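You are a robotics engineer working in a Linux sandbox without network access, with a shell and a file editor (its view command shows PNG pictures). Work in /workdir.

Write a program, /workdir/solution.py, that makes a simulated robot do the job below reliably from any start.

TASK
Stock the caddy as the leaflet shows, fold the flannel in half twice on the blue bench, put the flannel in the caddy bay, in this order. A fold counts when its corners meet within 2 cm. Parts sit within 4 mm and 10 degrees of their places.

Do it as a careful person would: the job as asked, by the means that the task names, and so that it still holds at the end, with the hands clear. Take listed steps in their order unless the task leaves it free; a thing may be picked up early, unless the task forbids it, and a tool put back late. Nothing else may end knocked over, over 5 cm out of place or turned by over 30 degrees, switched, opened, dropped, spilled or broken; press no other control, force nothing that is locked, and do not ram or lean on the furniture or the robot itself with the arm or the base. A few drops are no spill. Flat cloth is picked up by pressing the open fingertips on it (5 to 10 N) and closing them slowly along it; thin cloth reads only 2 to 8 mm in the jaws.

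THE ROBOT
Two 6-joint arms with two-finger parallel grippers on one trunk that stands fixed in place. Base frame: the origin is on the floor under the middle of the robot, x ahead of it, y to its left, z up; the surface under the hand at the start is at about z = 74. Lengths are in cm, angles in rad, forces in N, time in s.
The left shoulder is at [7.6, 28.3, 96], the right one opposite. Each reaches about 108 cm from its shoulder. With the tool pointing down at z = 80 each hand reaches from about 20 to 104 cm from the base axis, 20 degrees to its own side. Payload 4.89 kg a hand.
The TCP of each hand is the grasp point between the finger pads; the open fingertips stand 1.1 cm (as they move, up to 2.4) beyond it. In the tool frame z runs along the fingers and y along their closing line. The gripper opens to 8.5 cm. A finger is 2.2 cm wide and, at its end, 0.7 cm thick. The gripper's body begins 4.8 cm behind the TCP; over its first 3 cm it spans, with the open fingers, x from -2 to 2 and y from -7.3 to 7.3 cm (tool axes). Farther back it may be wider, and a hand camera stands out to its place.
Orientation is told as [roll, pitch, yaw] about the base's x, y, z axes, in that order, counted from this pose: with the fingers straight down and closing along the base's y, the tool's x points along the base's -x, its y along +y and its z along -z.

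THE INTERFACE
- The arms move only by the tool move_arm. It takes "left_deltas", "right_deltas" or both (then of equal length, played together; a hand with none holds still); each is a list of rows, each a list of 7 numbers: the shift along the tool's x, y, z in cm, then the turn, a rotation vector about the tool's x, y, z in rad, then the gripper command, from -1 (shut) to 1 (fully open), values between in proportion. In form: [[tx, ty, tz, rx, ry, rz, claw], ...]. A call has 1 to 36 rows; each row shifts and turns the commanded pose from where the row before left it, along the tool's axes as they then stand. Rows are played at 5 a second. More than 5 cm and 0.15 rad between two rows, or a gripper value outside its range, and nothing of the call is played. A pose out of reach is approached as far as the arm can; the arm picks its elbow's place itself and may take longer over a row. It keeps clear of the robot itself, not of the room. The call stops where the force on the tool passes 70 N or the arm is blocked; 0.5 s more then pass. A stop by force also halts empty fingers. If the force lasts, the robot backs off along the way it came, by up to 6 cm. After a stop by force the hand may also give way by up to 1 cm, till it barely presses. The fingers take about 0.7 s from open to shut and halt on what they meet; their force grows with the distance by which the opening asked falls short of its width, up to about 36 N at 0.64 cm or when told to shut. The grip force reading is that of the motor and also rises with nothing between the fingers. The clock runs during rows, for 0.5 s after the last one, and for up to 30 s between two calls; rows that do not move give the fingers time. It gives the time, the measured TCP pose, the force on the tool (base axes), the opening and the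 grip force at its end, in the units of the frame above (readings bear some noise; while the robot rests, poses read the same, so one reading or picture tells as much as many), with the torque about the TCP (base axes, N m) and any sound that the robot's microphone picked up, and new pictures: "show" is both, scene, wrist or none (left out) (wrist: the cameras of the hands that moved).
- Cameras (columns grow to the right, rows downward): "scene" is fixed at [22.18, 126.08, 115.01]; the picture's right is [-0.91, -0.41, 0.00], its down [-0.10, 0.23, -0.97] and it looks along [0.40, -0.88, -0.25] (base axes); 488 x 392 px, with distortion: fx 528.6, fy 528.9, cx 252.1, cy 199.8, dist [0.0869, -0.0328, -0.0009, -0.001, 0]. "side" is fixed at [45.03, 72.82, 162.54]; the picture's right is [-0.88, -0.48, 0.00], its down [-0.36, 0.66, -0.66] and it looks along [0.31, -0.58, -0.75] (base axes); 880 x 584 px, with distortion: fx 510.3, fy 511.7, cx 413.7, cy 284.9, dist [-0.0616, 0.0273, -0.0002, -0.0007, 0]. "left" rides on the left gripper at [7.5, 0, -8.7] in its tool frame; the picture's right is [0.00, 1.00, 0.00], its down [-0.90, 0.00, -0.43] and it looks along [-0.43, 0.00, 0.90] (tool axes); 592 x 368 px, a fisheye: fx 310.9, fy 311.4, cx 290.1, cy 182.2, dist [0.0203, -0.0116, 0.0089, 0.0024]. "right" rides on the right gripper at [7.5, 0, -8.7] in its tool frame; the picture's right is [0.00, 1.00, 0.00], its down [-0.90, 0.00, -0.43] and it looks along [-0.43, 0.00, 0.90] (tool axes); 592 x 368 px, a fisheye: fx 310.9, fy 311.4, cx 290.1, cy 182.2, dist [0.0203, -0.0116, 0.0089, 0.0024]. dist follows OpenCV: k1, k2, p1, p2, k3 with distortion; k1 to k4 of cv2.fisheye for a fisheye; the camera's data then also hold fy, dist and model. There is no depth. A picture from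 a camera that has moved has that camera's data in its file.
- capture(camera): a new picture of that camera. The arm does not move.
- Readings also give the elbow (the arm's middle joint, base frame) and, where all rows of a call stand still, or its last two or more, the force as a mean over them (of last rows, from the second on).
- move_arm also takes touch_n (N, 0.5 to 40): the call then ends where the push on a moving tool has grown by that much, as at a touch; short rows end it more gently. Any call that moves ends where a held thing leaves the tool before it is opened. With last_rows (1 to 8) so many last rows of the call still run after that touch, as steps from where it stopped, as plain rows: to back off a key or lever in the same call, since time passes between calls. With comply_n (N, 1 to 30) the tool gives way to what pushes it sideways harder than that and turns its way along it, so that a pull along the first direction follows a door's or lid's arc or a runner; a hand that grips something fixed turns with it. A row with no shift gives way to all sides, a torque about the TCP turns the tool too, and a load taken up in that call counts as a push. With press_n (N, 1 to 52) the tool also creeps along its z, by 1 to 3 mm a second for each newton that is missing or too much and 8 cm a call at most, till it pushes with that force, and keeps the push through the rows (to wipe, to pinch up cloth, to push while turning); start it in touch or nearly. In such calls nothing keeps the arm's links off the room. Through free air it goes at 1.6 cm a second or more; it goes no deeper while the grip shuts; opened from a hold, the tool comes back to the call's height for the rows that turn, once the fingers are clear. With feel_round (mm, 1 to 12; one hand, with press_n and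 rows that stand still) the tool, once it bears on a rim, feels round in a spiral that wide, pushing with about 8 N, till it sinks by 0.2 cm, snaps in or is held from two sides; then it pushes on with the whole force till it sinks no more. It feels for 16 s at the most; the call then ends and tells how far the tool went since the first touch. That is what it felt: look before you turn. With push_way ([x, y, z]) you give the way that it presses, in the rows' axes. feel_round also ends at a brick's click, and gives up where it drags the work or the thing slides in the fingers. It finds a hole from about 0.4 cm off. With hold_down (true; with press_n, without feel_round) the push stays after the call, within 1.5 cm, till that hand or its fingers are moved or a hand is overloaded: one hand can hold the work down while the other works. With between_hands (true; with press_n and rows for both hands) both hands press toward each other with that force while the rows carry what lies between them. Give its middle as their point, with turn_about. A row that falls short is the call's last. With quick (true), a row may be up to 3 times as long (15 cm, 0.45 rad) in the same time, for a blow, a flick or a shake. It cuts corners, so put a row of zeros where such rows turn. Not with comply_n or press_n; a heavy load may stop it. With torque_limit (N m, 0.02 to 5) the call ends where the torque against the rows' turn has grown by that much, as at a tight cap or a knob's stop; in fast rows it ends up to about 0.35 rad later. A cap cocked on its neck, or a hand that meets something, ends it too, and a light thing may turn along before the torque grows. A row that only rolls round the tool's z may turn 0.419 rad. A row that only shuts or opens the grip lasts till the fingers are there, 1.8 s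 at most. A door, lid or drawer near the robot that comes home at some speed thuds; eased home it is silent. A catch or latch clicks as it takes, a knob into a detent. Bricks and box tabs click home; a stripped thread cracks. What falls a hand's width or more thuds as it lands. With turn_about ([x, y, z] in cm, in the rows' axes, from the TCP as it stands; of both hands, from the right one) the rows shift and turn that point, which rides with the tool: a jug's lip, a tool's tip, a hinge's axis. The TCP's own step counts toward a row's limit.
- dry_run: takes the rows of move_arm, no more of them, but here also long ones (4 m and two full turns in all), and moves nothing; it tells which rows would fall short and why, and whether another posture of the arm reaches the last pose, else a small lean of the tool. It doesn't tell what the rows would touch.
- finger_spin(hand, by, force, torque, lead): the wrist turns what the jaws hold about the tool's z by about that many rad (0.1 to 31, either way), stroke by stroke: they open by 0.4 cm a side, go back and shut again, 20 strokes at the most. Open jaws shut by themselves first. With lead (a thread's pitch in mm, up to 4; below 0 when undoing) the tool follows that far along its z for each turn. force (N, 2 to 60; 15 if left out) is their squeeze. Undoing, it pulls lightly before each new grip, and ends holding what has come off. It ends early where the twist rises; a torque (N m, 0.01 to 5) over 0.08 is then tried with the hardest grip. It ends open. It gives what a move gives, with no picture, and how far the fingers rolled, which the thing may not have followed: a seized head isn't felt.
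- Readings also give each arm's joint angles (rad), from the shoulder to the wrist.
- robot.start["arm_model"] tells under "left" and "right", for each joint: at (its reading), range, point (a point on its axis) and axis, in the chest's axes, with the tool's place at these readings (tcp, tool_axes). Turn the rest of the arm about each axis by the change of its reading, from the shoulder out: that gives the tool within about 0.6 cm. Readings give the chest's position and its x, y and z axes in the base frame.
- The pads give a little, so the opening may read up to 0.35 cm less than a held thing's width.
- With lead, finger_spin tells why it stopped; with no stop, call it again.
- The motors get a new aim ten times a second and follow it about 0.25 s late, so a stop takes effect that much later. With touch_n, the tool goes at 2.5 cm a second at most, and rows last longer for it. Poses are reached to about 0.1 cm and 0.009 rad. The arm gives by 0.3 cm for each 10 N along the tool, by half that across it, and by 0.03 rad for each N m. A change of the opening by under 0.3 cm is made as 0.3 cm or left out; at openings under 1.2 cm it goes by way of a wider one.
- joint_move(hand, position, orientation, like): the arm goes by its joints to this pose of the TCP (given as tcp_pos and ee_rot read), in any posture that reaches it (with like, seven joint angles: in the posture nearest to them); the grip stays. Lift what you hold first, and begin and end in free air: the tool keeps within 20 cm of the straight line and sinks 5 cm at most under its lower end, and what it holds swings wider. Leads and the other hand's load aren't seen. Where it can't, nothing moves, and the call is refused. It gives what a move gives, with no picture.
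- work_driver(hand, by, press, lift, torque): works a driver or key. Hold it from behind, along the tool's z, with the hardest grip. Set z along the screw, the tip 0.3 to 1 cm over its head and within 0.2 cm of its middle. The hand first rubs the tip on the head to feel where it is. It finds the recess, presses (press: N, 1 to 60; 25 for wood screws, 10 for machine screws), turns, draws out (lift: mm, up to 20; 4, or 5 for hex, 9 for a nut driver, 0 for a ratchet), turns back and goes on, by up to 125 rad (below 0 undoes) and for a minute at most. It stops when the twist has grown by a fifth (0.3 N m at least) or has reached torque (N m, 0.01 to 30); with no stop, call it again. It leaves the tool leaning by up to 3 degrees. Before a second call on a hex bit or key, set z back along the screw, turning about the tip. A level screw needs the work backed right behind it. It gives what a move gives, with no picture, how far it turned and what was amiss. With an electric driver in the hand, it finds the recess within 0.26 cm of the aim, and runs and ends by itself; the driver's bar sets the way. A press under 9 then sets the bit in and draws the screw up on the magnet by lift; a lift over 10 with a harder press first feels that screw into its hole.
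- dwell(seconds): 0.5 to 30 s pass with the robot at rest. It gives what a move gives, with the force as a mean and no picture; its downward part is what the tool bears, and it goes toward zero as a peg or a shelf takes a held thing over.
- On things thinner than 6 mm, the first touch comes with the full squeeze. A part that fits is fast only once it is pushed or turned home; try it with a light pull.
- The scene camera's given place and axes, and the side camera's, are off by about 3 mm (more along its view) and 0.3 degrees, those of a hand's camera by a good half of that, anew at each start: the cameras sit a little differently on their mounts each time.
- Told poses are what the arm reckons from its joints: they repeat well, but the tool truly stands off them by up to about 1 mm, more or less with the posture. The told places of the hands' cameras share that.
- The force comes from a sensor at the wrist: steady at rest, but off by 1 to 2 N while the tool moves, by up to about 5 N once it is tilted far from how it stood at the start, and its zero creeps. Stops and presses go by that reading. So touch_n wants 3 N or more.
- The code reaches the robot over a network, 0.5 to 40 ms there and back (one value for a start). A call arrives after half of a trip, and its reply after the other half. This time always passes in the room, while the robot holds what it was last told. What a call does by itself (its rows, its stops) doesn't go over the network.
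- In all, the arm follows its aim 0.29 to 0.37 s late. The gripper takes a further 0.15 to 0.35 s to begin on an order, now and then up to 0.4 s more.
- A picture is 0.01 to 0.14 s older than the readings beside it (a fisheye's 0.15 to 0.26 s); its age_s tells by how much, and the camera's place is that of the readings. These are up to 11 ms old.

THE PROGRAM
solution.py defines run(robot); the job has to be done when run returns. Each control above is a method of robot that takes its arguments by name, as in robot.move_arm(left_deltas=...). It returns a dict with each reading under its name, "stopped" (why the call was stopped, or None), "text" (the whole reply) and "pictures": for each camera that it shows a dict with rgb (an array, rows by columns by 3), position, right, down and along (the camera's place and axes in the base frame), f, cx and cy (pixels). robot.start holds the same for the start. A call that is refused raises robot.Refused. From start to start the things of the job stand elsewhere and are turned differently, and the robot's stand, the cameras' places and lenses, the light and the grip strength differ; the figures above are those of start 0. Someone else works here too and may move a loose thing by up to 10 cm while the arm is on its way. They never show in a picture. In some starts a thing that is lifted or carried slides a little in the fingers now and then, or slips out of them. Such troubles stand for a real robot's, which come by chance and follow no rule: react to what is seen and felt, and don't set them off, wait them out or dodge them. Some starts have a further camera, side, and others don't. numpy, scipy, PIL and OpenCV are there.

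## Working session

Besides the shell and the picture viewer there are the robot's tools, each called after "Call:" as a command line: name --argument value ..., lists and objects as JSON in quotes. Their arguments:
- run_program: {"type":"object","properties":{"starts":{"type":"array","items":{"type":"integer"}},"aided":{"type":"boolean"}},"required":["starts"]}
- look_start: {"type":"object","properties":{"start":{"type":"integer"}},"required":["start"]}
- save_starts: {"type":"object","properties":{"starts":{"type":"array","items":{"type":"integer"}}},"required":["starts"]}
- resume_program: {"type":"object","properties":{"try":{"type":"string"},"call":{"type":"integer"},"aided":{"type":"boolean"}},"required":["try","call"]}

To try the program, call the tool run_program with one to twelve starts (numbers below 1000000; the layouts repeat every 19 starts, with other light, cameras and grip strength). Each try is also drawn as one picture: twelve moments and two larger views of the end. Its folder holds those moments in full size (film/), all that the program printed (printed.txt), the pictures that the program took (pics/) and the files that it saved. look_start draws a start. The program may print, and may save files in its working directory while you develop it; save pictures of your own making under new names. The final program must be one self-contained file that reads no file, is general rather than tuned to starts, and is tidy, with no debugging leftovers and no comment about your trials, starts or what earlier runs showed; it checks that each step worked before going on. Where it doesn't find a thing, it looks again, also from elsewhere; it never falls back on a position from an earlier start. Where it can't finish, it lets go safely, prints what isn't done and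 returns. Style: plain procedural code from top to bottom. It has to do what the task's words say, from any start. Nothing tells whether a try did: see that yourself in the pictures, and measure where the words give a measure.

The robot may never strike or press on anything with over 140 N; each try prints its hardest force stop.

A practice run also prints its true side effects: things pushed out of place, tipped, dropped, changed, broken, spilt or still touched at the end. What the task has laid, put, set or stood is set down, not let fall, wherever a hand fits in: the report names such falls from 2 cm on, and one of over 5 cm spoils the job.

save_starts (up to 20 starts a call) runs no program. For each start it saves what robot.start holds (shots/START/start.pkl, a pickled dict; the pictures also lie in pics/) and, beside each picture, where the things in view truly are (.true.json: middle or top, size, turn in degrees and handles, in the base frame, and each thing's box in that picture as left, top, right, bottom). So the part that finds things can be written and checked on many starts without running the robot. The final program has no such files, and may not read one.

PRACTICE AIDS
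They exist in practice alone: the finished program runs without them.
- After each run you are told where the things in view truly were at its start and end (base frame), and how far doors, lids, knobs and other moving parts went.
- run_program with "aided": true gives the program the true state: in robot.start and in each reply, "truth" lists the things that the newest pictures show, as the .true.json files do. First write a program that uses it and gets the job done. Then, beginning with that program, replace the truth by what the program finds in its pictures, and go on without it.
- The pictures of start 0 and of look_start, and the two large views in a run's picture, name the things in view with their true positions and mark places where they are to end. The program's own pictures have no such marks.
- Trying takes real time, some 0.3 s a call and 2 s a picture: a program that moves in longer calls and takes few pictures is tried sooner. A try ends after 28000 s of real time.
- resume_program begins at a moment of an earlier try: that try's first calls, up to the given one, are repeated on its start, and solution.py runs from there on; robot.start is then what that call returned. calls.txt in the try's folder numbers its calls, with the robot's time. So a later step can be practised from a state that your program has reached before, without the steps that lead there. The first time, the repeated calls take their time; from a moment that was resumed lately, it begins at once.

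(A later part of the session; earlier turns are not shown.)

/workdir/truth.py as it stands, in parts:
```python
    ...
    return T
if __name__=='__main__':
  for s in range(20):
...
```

View /workdir/v/side0.png

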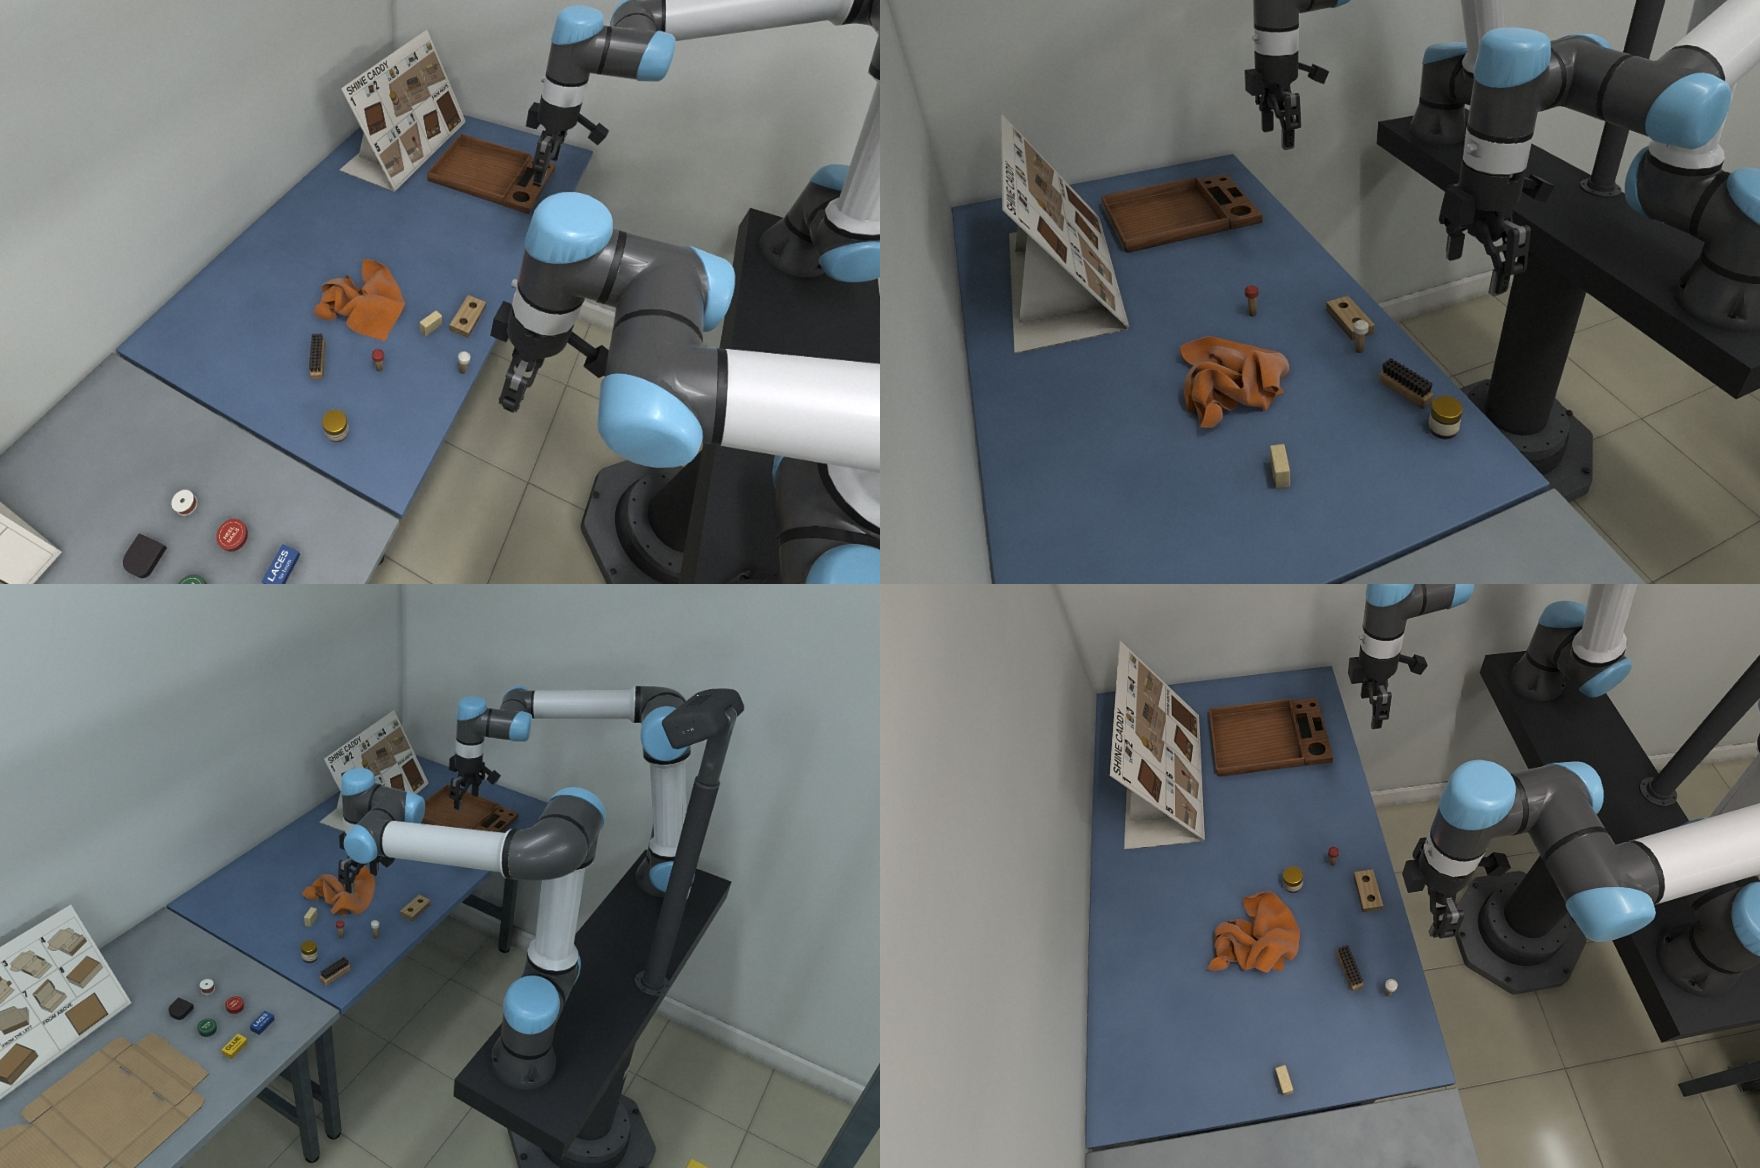

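View /workdir/v/side8.png

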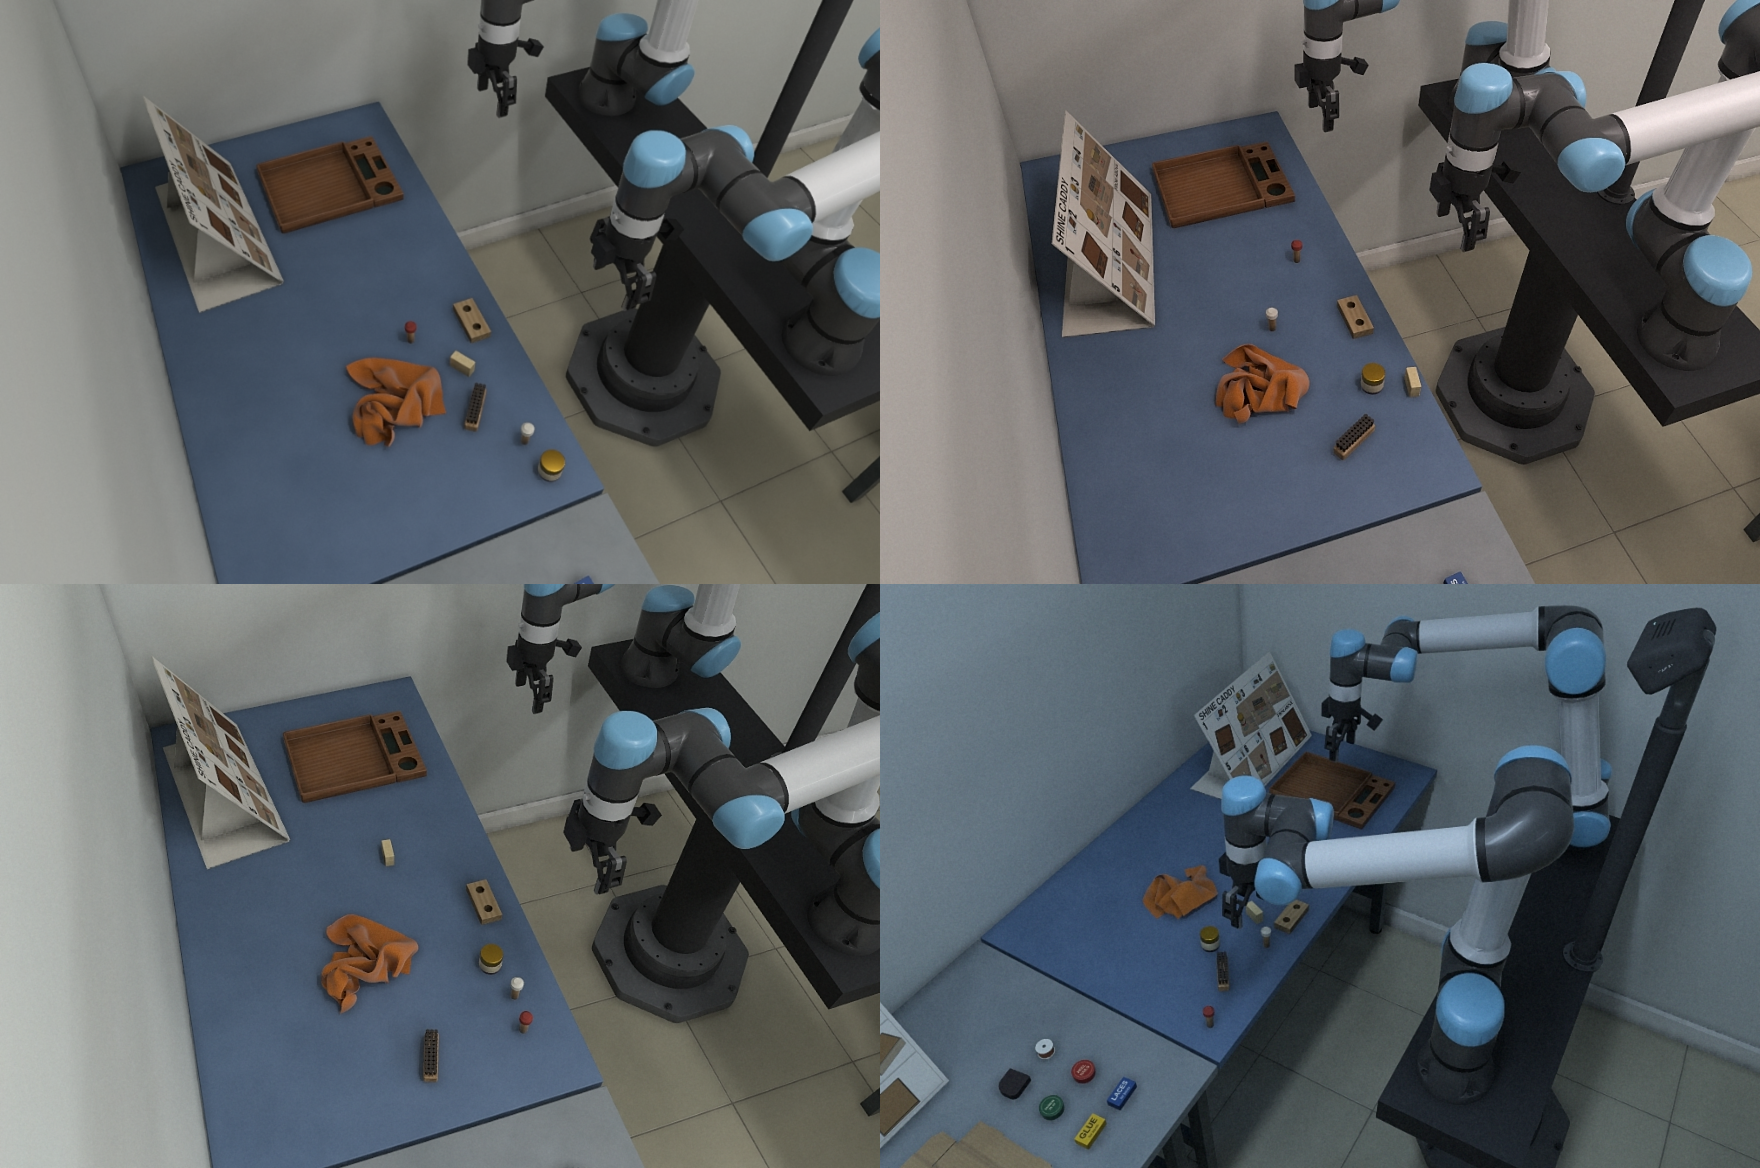

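```bash
cd /workdir; mkdir -p dev; cat > dev/lib0.py <<'E'
import math, time, pickle
import numpy as np
import cv2
from scipy.spatial.transform import Rotation as Rot

DOWN = np.diag([-1.0, 1.0, -1.0])
CAM_AT = np.array([7.5, 0.0, -8.7])
S = {}

def rot(yaw=0.0, pitch=0.0, roll=0.0):
    return Rot.from_euler('xyz', [roll, pitch, yaw]).as_matrix() @ DOWN

def note(reply):
    S['last'] = reply
    for h in ('left', 'right'):
        if h + '_tcp_pos' in reply:
            S[h] = (np.array(reply[h + '_tcp_pos'], float), Rot.from_euler('xyz', reply[h + '_ee_rot']).as_matrix() @ DOWN)
    return reply

def begin(robot):
    S['robot'] = robot
    S['grip'] = {'left': 1.0, 'right': 1.0}
    note(robot.start)

def rows_to(p0, R0, p1, R1, n, g0, g1):
    rv = Rot.from_matrix(R0.T @ R1).as_rotvec() / n
    step = Rot.from_rotvec(rv).as_matrix()
    rows, R = [], R0
    for i in range(n):
        rows.append([*(R.T @ (p1 - p0) / n), *rv, g0 + (g1 - g0) * (i + 1) / n])
        R = R @ step
    return [[float(v) for v in r] for r in rows]

def move(hand, p=None, R=None, grip=None, step=4.0, show='none', hold=0, **kw):
    p0, R0 = S[hand]
    p = p0 if p is None else np.array(p, float)
    R = R0 if R is None else R
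    g = S['grip'][hand] if grip is None else grip
    n = max(1, math.ceil(np.linalg.norm(p - p0) / step), math.ceil(Rot.from_matrix(R0.T @ R).magnitude() / 0.13))
    rows = rows_to(p0, R0, p, R, n, g, g) + [[0, 0, 0, 0, 0, 0, g]] * hold
    S['grip'][hand] = g
    while rows:
        r = note(S['robot'].move_arm(**{hand + '_deltas': rows[:36]}, show=show if len(rows) <= 36 else 'none', **kw))
        rows = rows[36:]
        if r['stopped']:
            print('stopped', r['stopped'])
            break
    return r
E
cat > dev/e1.py <<'E'
def run(robot):
    begin(robot)
    t=time.time()
    def look(p, pitch, yaw=0):
        R = rot(yaw, pitch)
        r = move('right', np.array(p) - R @ CAM_AT, R, hold=2)
        print(p, np.round(S['right'][0] + S['right'][1] @ CAM_AT, 2), r['right_ee_rot'], r['time'], time.time()-t)
        r = robot.capture(camera='right')
        print(r.keys())
    look([80,-36,105], -0.6)
    for y in (-24,-36,-48):
        look([92,y,104], -0.75)
    for y in (-48,-36,-24):
        look([88,y,94], -0.75)
    look([70,-43,105], 0.0)
    look([66,-43,95], 0.2)
    print(S['last']['text'])
E
cat dev/lib0.py dev/e1.py > solution.py
```

```text
(no output)
```

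Call:
run_program --starts '[0]'

```text
start 0: the program ran to its end; ended at 18 s after 18 calls; force stops 0; side effects: none; picture: runs/002_start0/film.png
truly, at the start (base frame, cm): cream jar middle [77.6, 42.9, 76.3], turned -107.0 degrees; welt brush middle [89.7, 31.7, 75.9], turned -58.0 degrees; suede eraser middle [73.2, 13.4, 75.7], turned 69.0 degrees; white dauber middle [62.6, 19.9, 76.9], turned -127.0 degrees; red dauber middle [77.7, 27.4, 76.9], turned 180.0 degrees; flannel middle [91.1, 15.1, 75.8], its own corners [[97.4, 22.6, 74.4], [95.0, 13.3, 74.1], [95.9, 4.3, 76.1], [80.1, 21.1, 74.1]], 28% lying open; blue bench top [94.7, -9.7, 74.0], turned -90.0 degrees; caddy bay top [86.2, -43.2, 74.5], turned -90.0 degrees; dauber block middle [67.2, 7.3, 75.0], turned -90.0 degrees; shine caddy middle [82.4, -43.2, 75.5], turned -90.0 degrees
truly, at the end (base frame, cm): cream jar middle [77.6, 42.9, 76.3], turned -107.0 degrees; welt brush middle [89.7, 31.7, 75.9], turned -58.0 degrees; suede eraser middle [73.2, 13.4, 75.7], turned 69.0 degrees; white dauber middle [62.6, 19.9, 76.9], turned -127.0 degrees; red dauber middle [77.7, 27.4, 76.9], turned 180.0 degrees; flannel middle [91.1, 15.1, 75.8], its own corners [[97.4, 22.6, 74.4], [95.0, 13.3, 74.1], [95.9, 4.3, 76.1], [80.1, 21.1, 74.1]], 28% lying open; blue bench top [94.7, -9.7, 74.0], turned -90.0 degrees; caddy bay top [86.2, -43.2, 74.5], turned -90.0 degrees; shine caddy middle [82.4, -43.2, 75.5], turned -90.0 degrees; leaflet middle [111.4, -44.8, 87.3], turned -93.0 degrees; dauber block middle [67.2, 7.3, 75.0], turned -90.0 degrees
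[80, -36, 105] [ 79.97 -36.07 104.95] [0.003, -0.6, 0.0] 2.9 1.1772377490997314
dict_keys(['stopped', 'text', 'taken', 'pictures'])
[92, -24, 104] [ 92.02 -24.   104.04] [0.0, -0.747, 0.002] 4.9 2.852398633956909
dict_keys(['stopped', 'text', 'taken', 'pictures'])
[92, -36, 104] [ 92.03 -36.07 104.09] [0.0, -0.747, 0.002] 6.7 4.339872360229492
dict_keys(['stopped', 'text', 'taken', 'pictures'])
[92, -48, 104] [ 91.88 -47.87 103.89] [-0.005, -0.757, -0.003] 8.3 5.845046043395996
dict_keys(['stopped', 'text', 'taken', 'pictures'])
[88, -48, 94] [ 87.98 -47.99  94.05] [0.0, -0.747, 0.002] 9.9 7.174522638320923
dict_keys(['stopped', 'text', 'taken', 'pictures'])
[88, -36, 94] [ 88.05 -35.95  93.96] [0.004, -0.756, -0.002] 11.6 8.536818504333496
dict_keys(['stopped', 'text', 'taken', 'pictures'])
[88, -24, 94] [ 88.03 -24.03  94.04] [-0.002, -0.747, 0.0] 13.2 9.896255493164062
dict_keys(['stopped', 'text', 'taken', 'pictures'])
[70, -43, 105] [ 69.91 -43.01 104.98] [0.0, -0.003, 0.002] 15.8 11.675925731658936
dict_keys(['stopped', 'text', 'taken', 'pictures'])
[66, -43, 95] [ 66.05 -42.99  95.02] [0.0, 0.202, -0.007] 17.7 13.15578842163086
dict_keys(['stopped', 'text', 'taken', 'pictures'])
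time: 17.7
left_tcp_pos: [49.24, 33.46, 101.72]
left_ee_rot: [0.0, 0.0, 0.0]
left_contact_force: [-0.3, 0.0, -0.3]
left_mean force: [-0.09, -0.02, -0.19]
left_moment: [0.0, -0.05, 0.01]
left_width: 8.51
left_grip_force: 0.1
left_joint angles: [-0.113, -0.124, 0.0, 2.012, 1.888, 1.571, -0.113]
left_elbow: [0.89, 40.7, 138.2]
right_tcp_pos: [71.65, -43.03, 84.99]
right_ee_rot: [0.0, 0.202, -0.007]
right_contact_force: [0.1, 0.7, 0.9]
right_mean force: [-0.09, 0.59, 0.42]
right_moment: [-0.12, -0.02, 0.02]
right_width: 8.51
right_grip_force: 0.1
right_joint angles: [-0.206, 0.641, 0.0, 1.449, 1.89, 1.611, -0.195]
right_elbow: [30.99, -46.49, 130.11]
right joints allow a turn about the tool's z of: [3.142, -2.793]
chest position: [0.01, -0.0, 96.02]
chest axes: [[1.0, 0.0, 0.0], [0.0, 1.0, 0.0001], [0.0, -0.0001, 1.0]]
```

```bash
cd /workdir; ls runs/002_start0 runs/002_start0/pics; cat runs/002_start0/calls.txt; cat > mont.py <<'E'
import cv2,numpy as np,sys
def mont(out,files,cols=2,scale=1.0,flip=False,label=True):
    ims=[]
    for f in files:
        im=cv2.imread(f) if isinstance(f,str) else f
        if flip: im=im[::-1,::-1]
        im=cv2.resize(im,None,fx=scale,fy=scale,interpolation=cv2.INTER_CUBIC if scale>1 else cv2.INTER_AREA)
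        if label and isinstance(f,str): cv2.putText(im,'/'.join(f.split('/')[-3:]).replace('pics/',''),(4,14),0,0.45,(0,255,255),1)
        ims.append(im)
    h=max(i.shape[0] for i in ims); w=max(i.shape[1] for i in ims)
    ims=[cv2.copyMakeBorder(i,0,h-i.shape[0],0,w-i.shape[1],0) for i in ims]
    while len(ims)%cols: ims.append(np.zeros_like(ims[0]))
    cv2.imwrite(out,np.vstack([np.hstack(ims[i:i+cols]) for i in range(0,len(ims),cols)]))
if __name__=='__main__':
    mont(sys.argv[1],sys.argv[5:],int(sys.argv[2]),float(sys.argv[3]),int(sys.argv[4]))
E
f=($(ls runs/002_start0/pics/*right.png)); echo ${f[@]}; python3 mont.py v/a.png 2 1.5 1 ${f[@]: -9:4};  python3 mont.py v/b.png 2 1.5 1 ${f[@]: -5}
```

```text
runs/002_start0:
calls.txt
film
film.png
pics
printed.txt
solution.py

runs/002_start0/pics:
000_left.json
000_left.png
000_right.json
000_right.png
000_scene.json
000_scene.png
000_side.json
000_side.png
002_right.json
002_right.png
004_right.json
004_right.png
007_right.json
007_right.png
009_right.json
009_right.png
011_right.json
011_right.png
013_right.json
013_right.png
016_right.json
016_right.png
018_right.json
018_right.png
020_right.json
020_right.png
1 2.9 s move_arm
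2 2.9 s capture
3 4.9 s move_arm
4 4.9 s capture
5 6.7 s move_arm
6 6.7 s capture
7 8.3 s move_arm
8 8.3 s capture
9 9.9 s move_arm
10 10.0 s capture
11 11.6 s move_arm
12 11.6 s capture
13 13.2 s move_arm
14 13.2 s capture
15 15.8 s move_arm
16 15.8 s capture
17 17.7 s move_arm
18 17.7 s capture
runs/002_start0/pics/000_right.png runs/002_start0/pics/002_right.png runs/002_start0/pics/004_right.png runs/002_start0/pics/007_right.png runs/002_start0/pics/009_right.png runs/002_start0/pics/011_right.png runs/002_start0/pics/013_right.png runs/002_start0/pics/016_right.png runs/002_start0/pics/018_right.png runs/002_start0/pics/020_right.png
```

View /workdir/v/a.png

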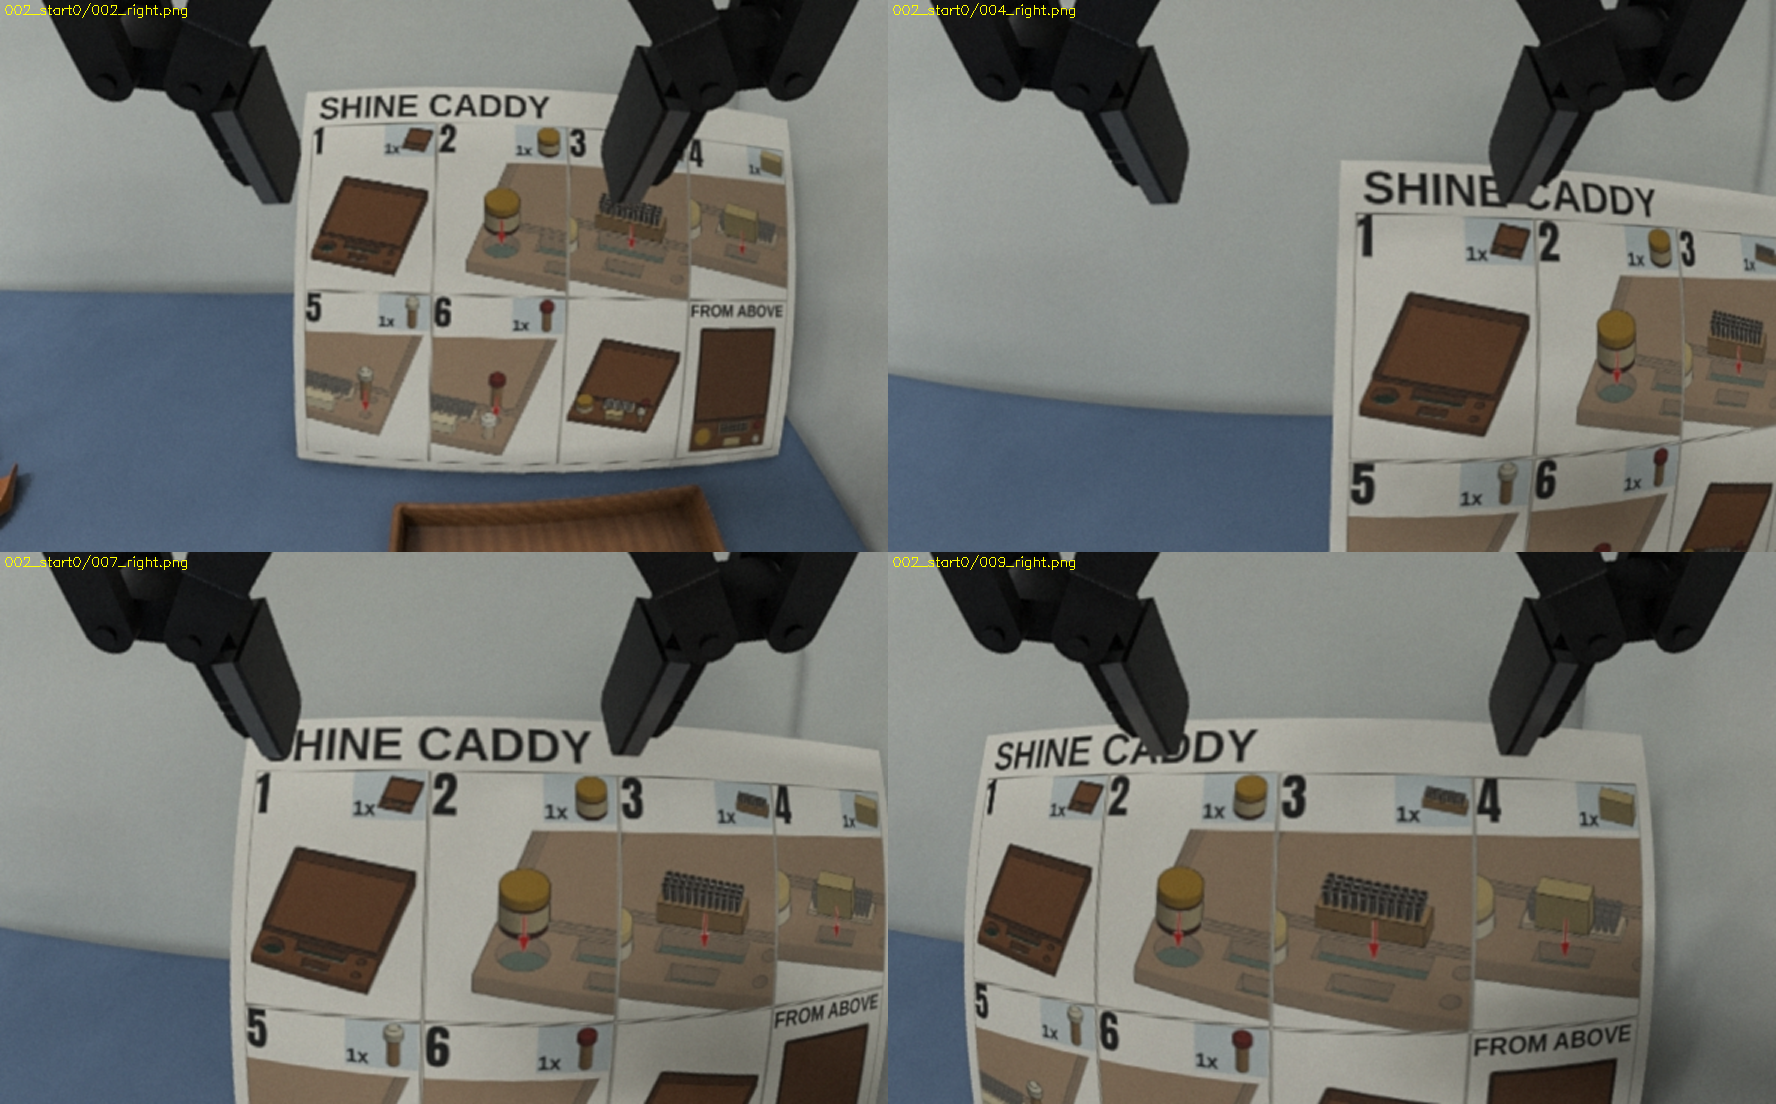

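View /workdir/v/b.png

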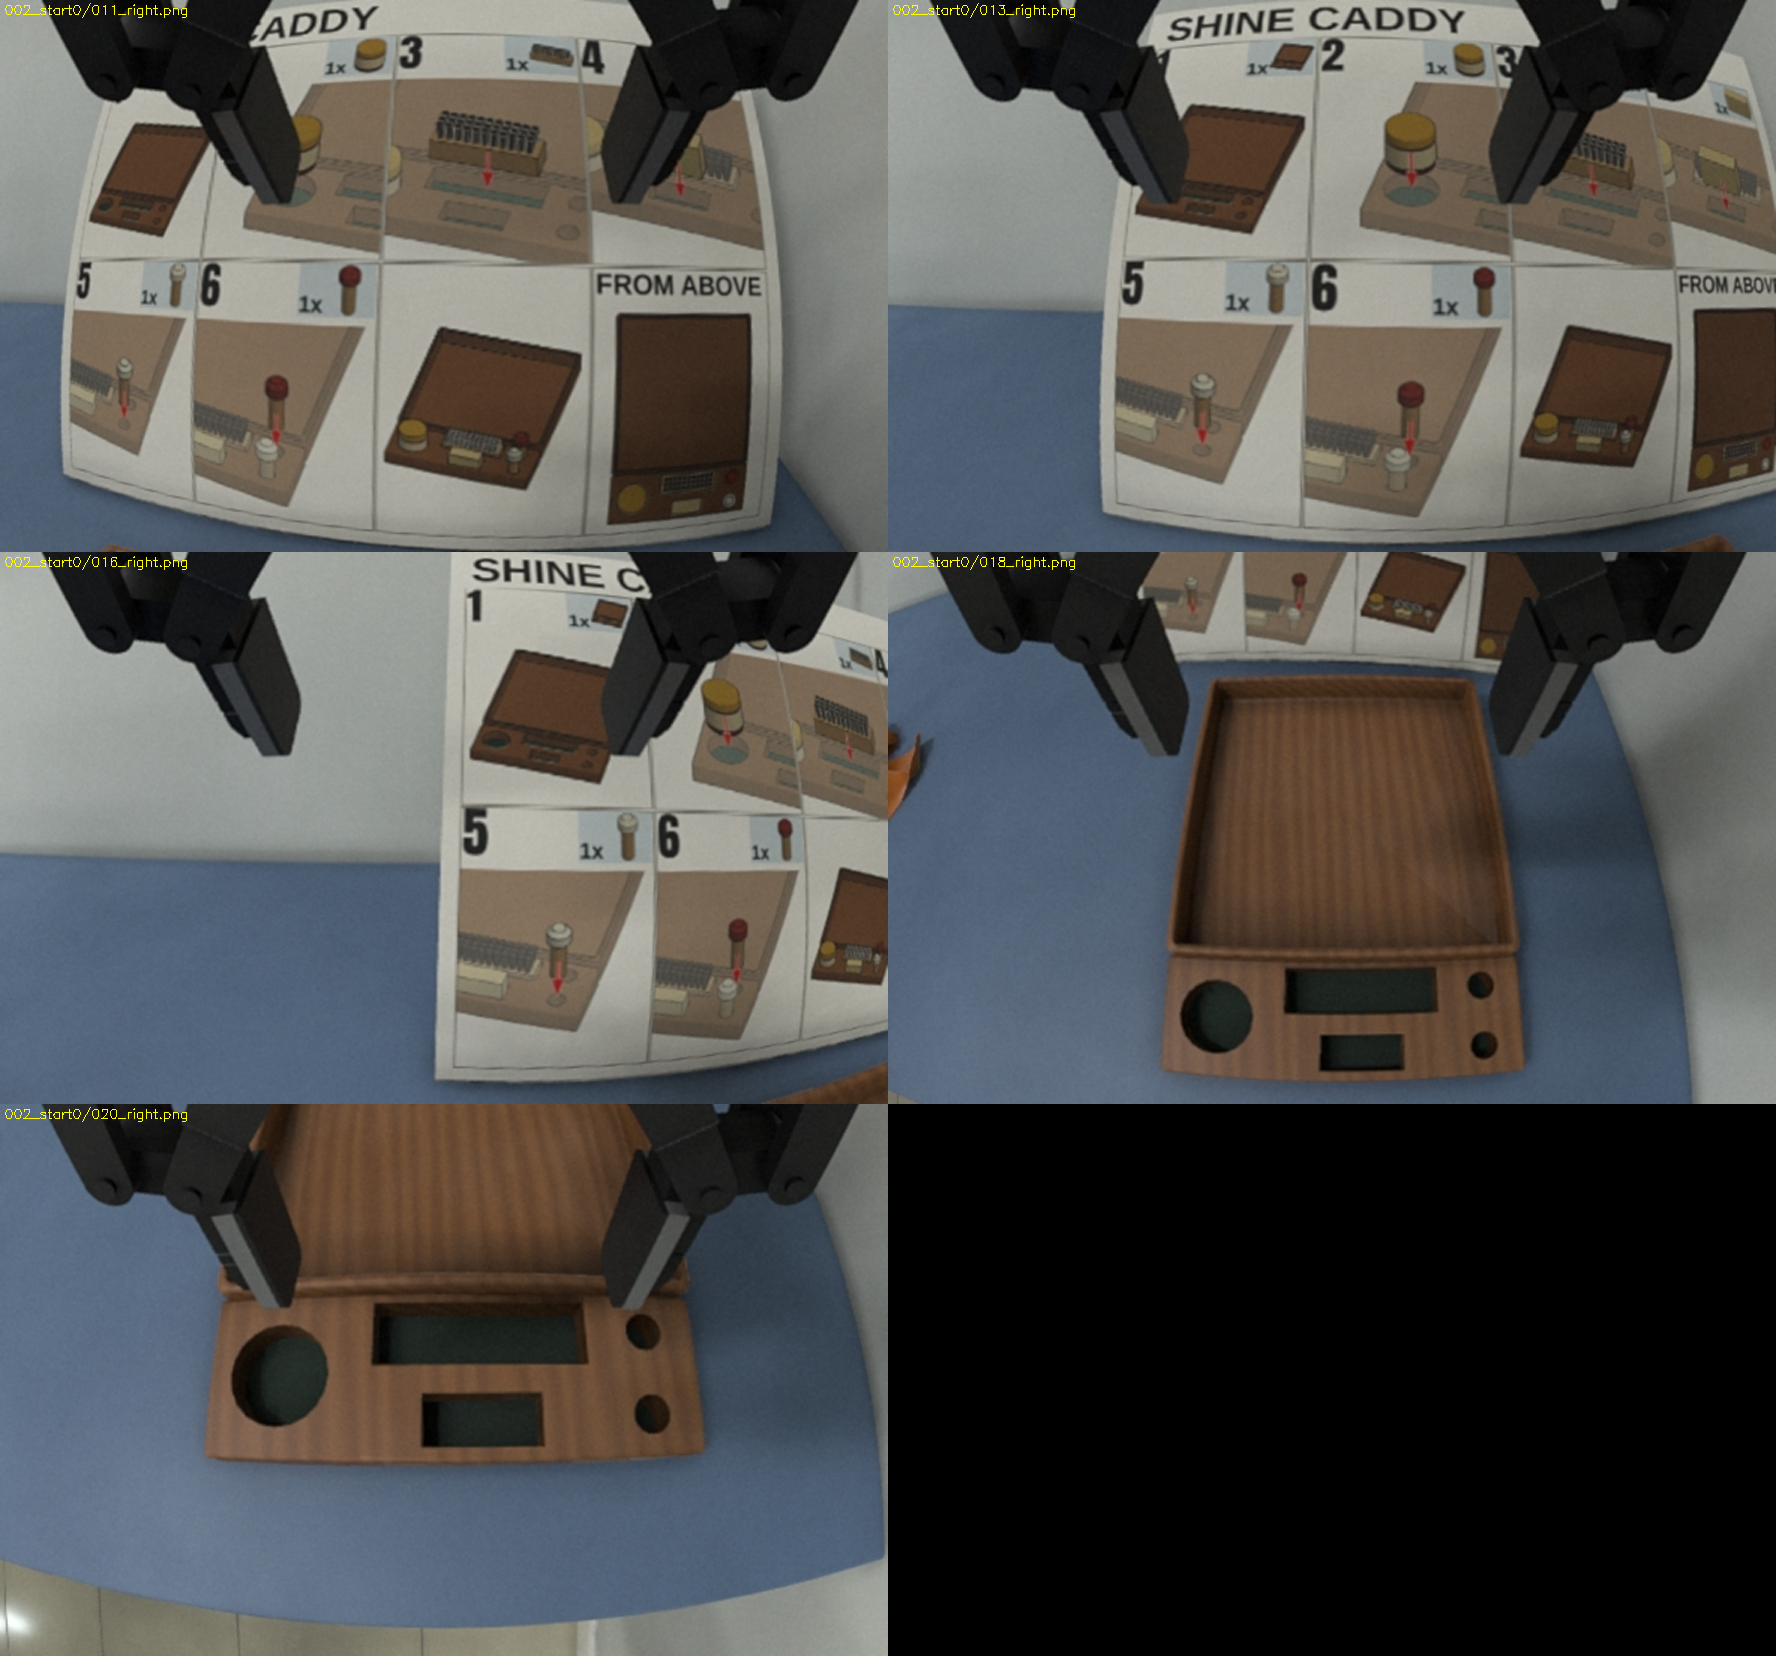

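```bash
cd /workdir; cat > dev/e2.py <<'E'
def run(robot):
    begin(robot)
    T={t['name']:t for t in robot.start['truth']}
    print(robot.start['truth'])
    bx,by,_=T['blue bench']['top']
    def look(h, p, pitch, yaw=0):
        R = rot(yaw, pitch)
        r = move(h, np.array(p) - R @ CAM_AT, R, hold=2, show='wrist')
        print(h, p, np.round(S[h][0] + S[h][1] @ CAM_AT, 2), r[h+'_ee_rot'], r['time'], r[h+'_joint angles'])
    look('left',[66,32,122], 0.2)
    look('right',[66,-25,122], 0.2)
    look('right',[bx-9,by-35,99], -0.7)
    look('right',[bx-28,by-33.5,97], 0.2)
    look('right',[bx-23,by-40,95], 0.1, 1.57)
    look('right',[bx-23,by-27,95], 0.1, -1.57)
    look('right',[60,-25,110], 0.2)
    for n in ['cream jar','welt brush','suede eraser','white dauber','red dauber','dauber block']:
        if n in T:
            c=T[n]['centre']
            move('left', [*S['left'][0][:2], 92], rot())
            look('left',[c[0]-7.5,c[1],96], 0.0)
E
cat dev/lib0.py dev/e2.py > solution.py
```

```text
(no output)
```

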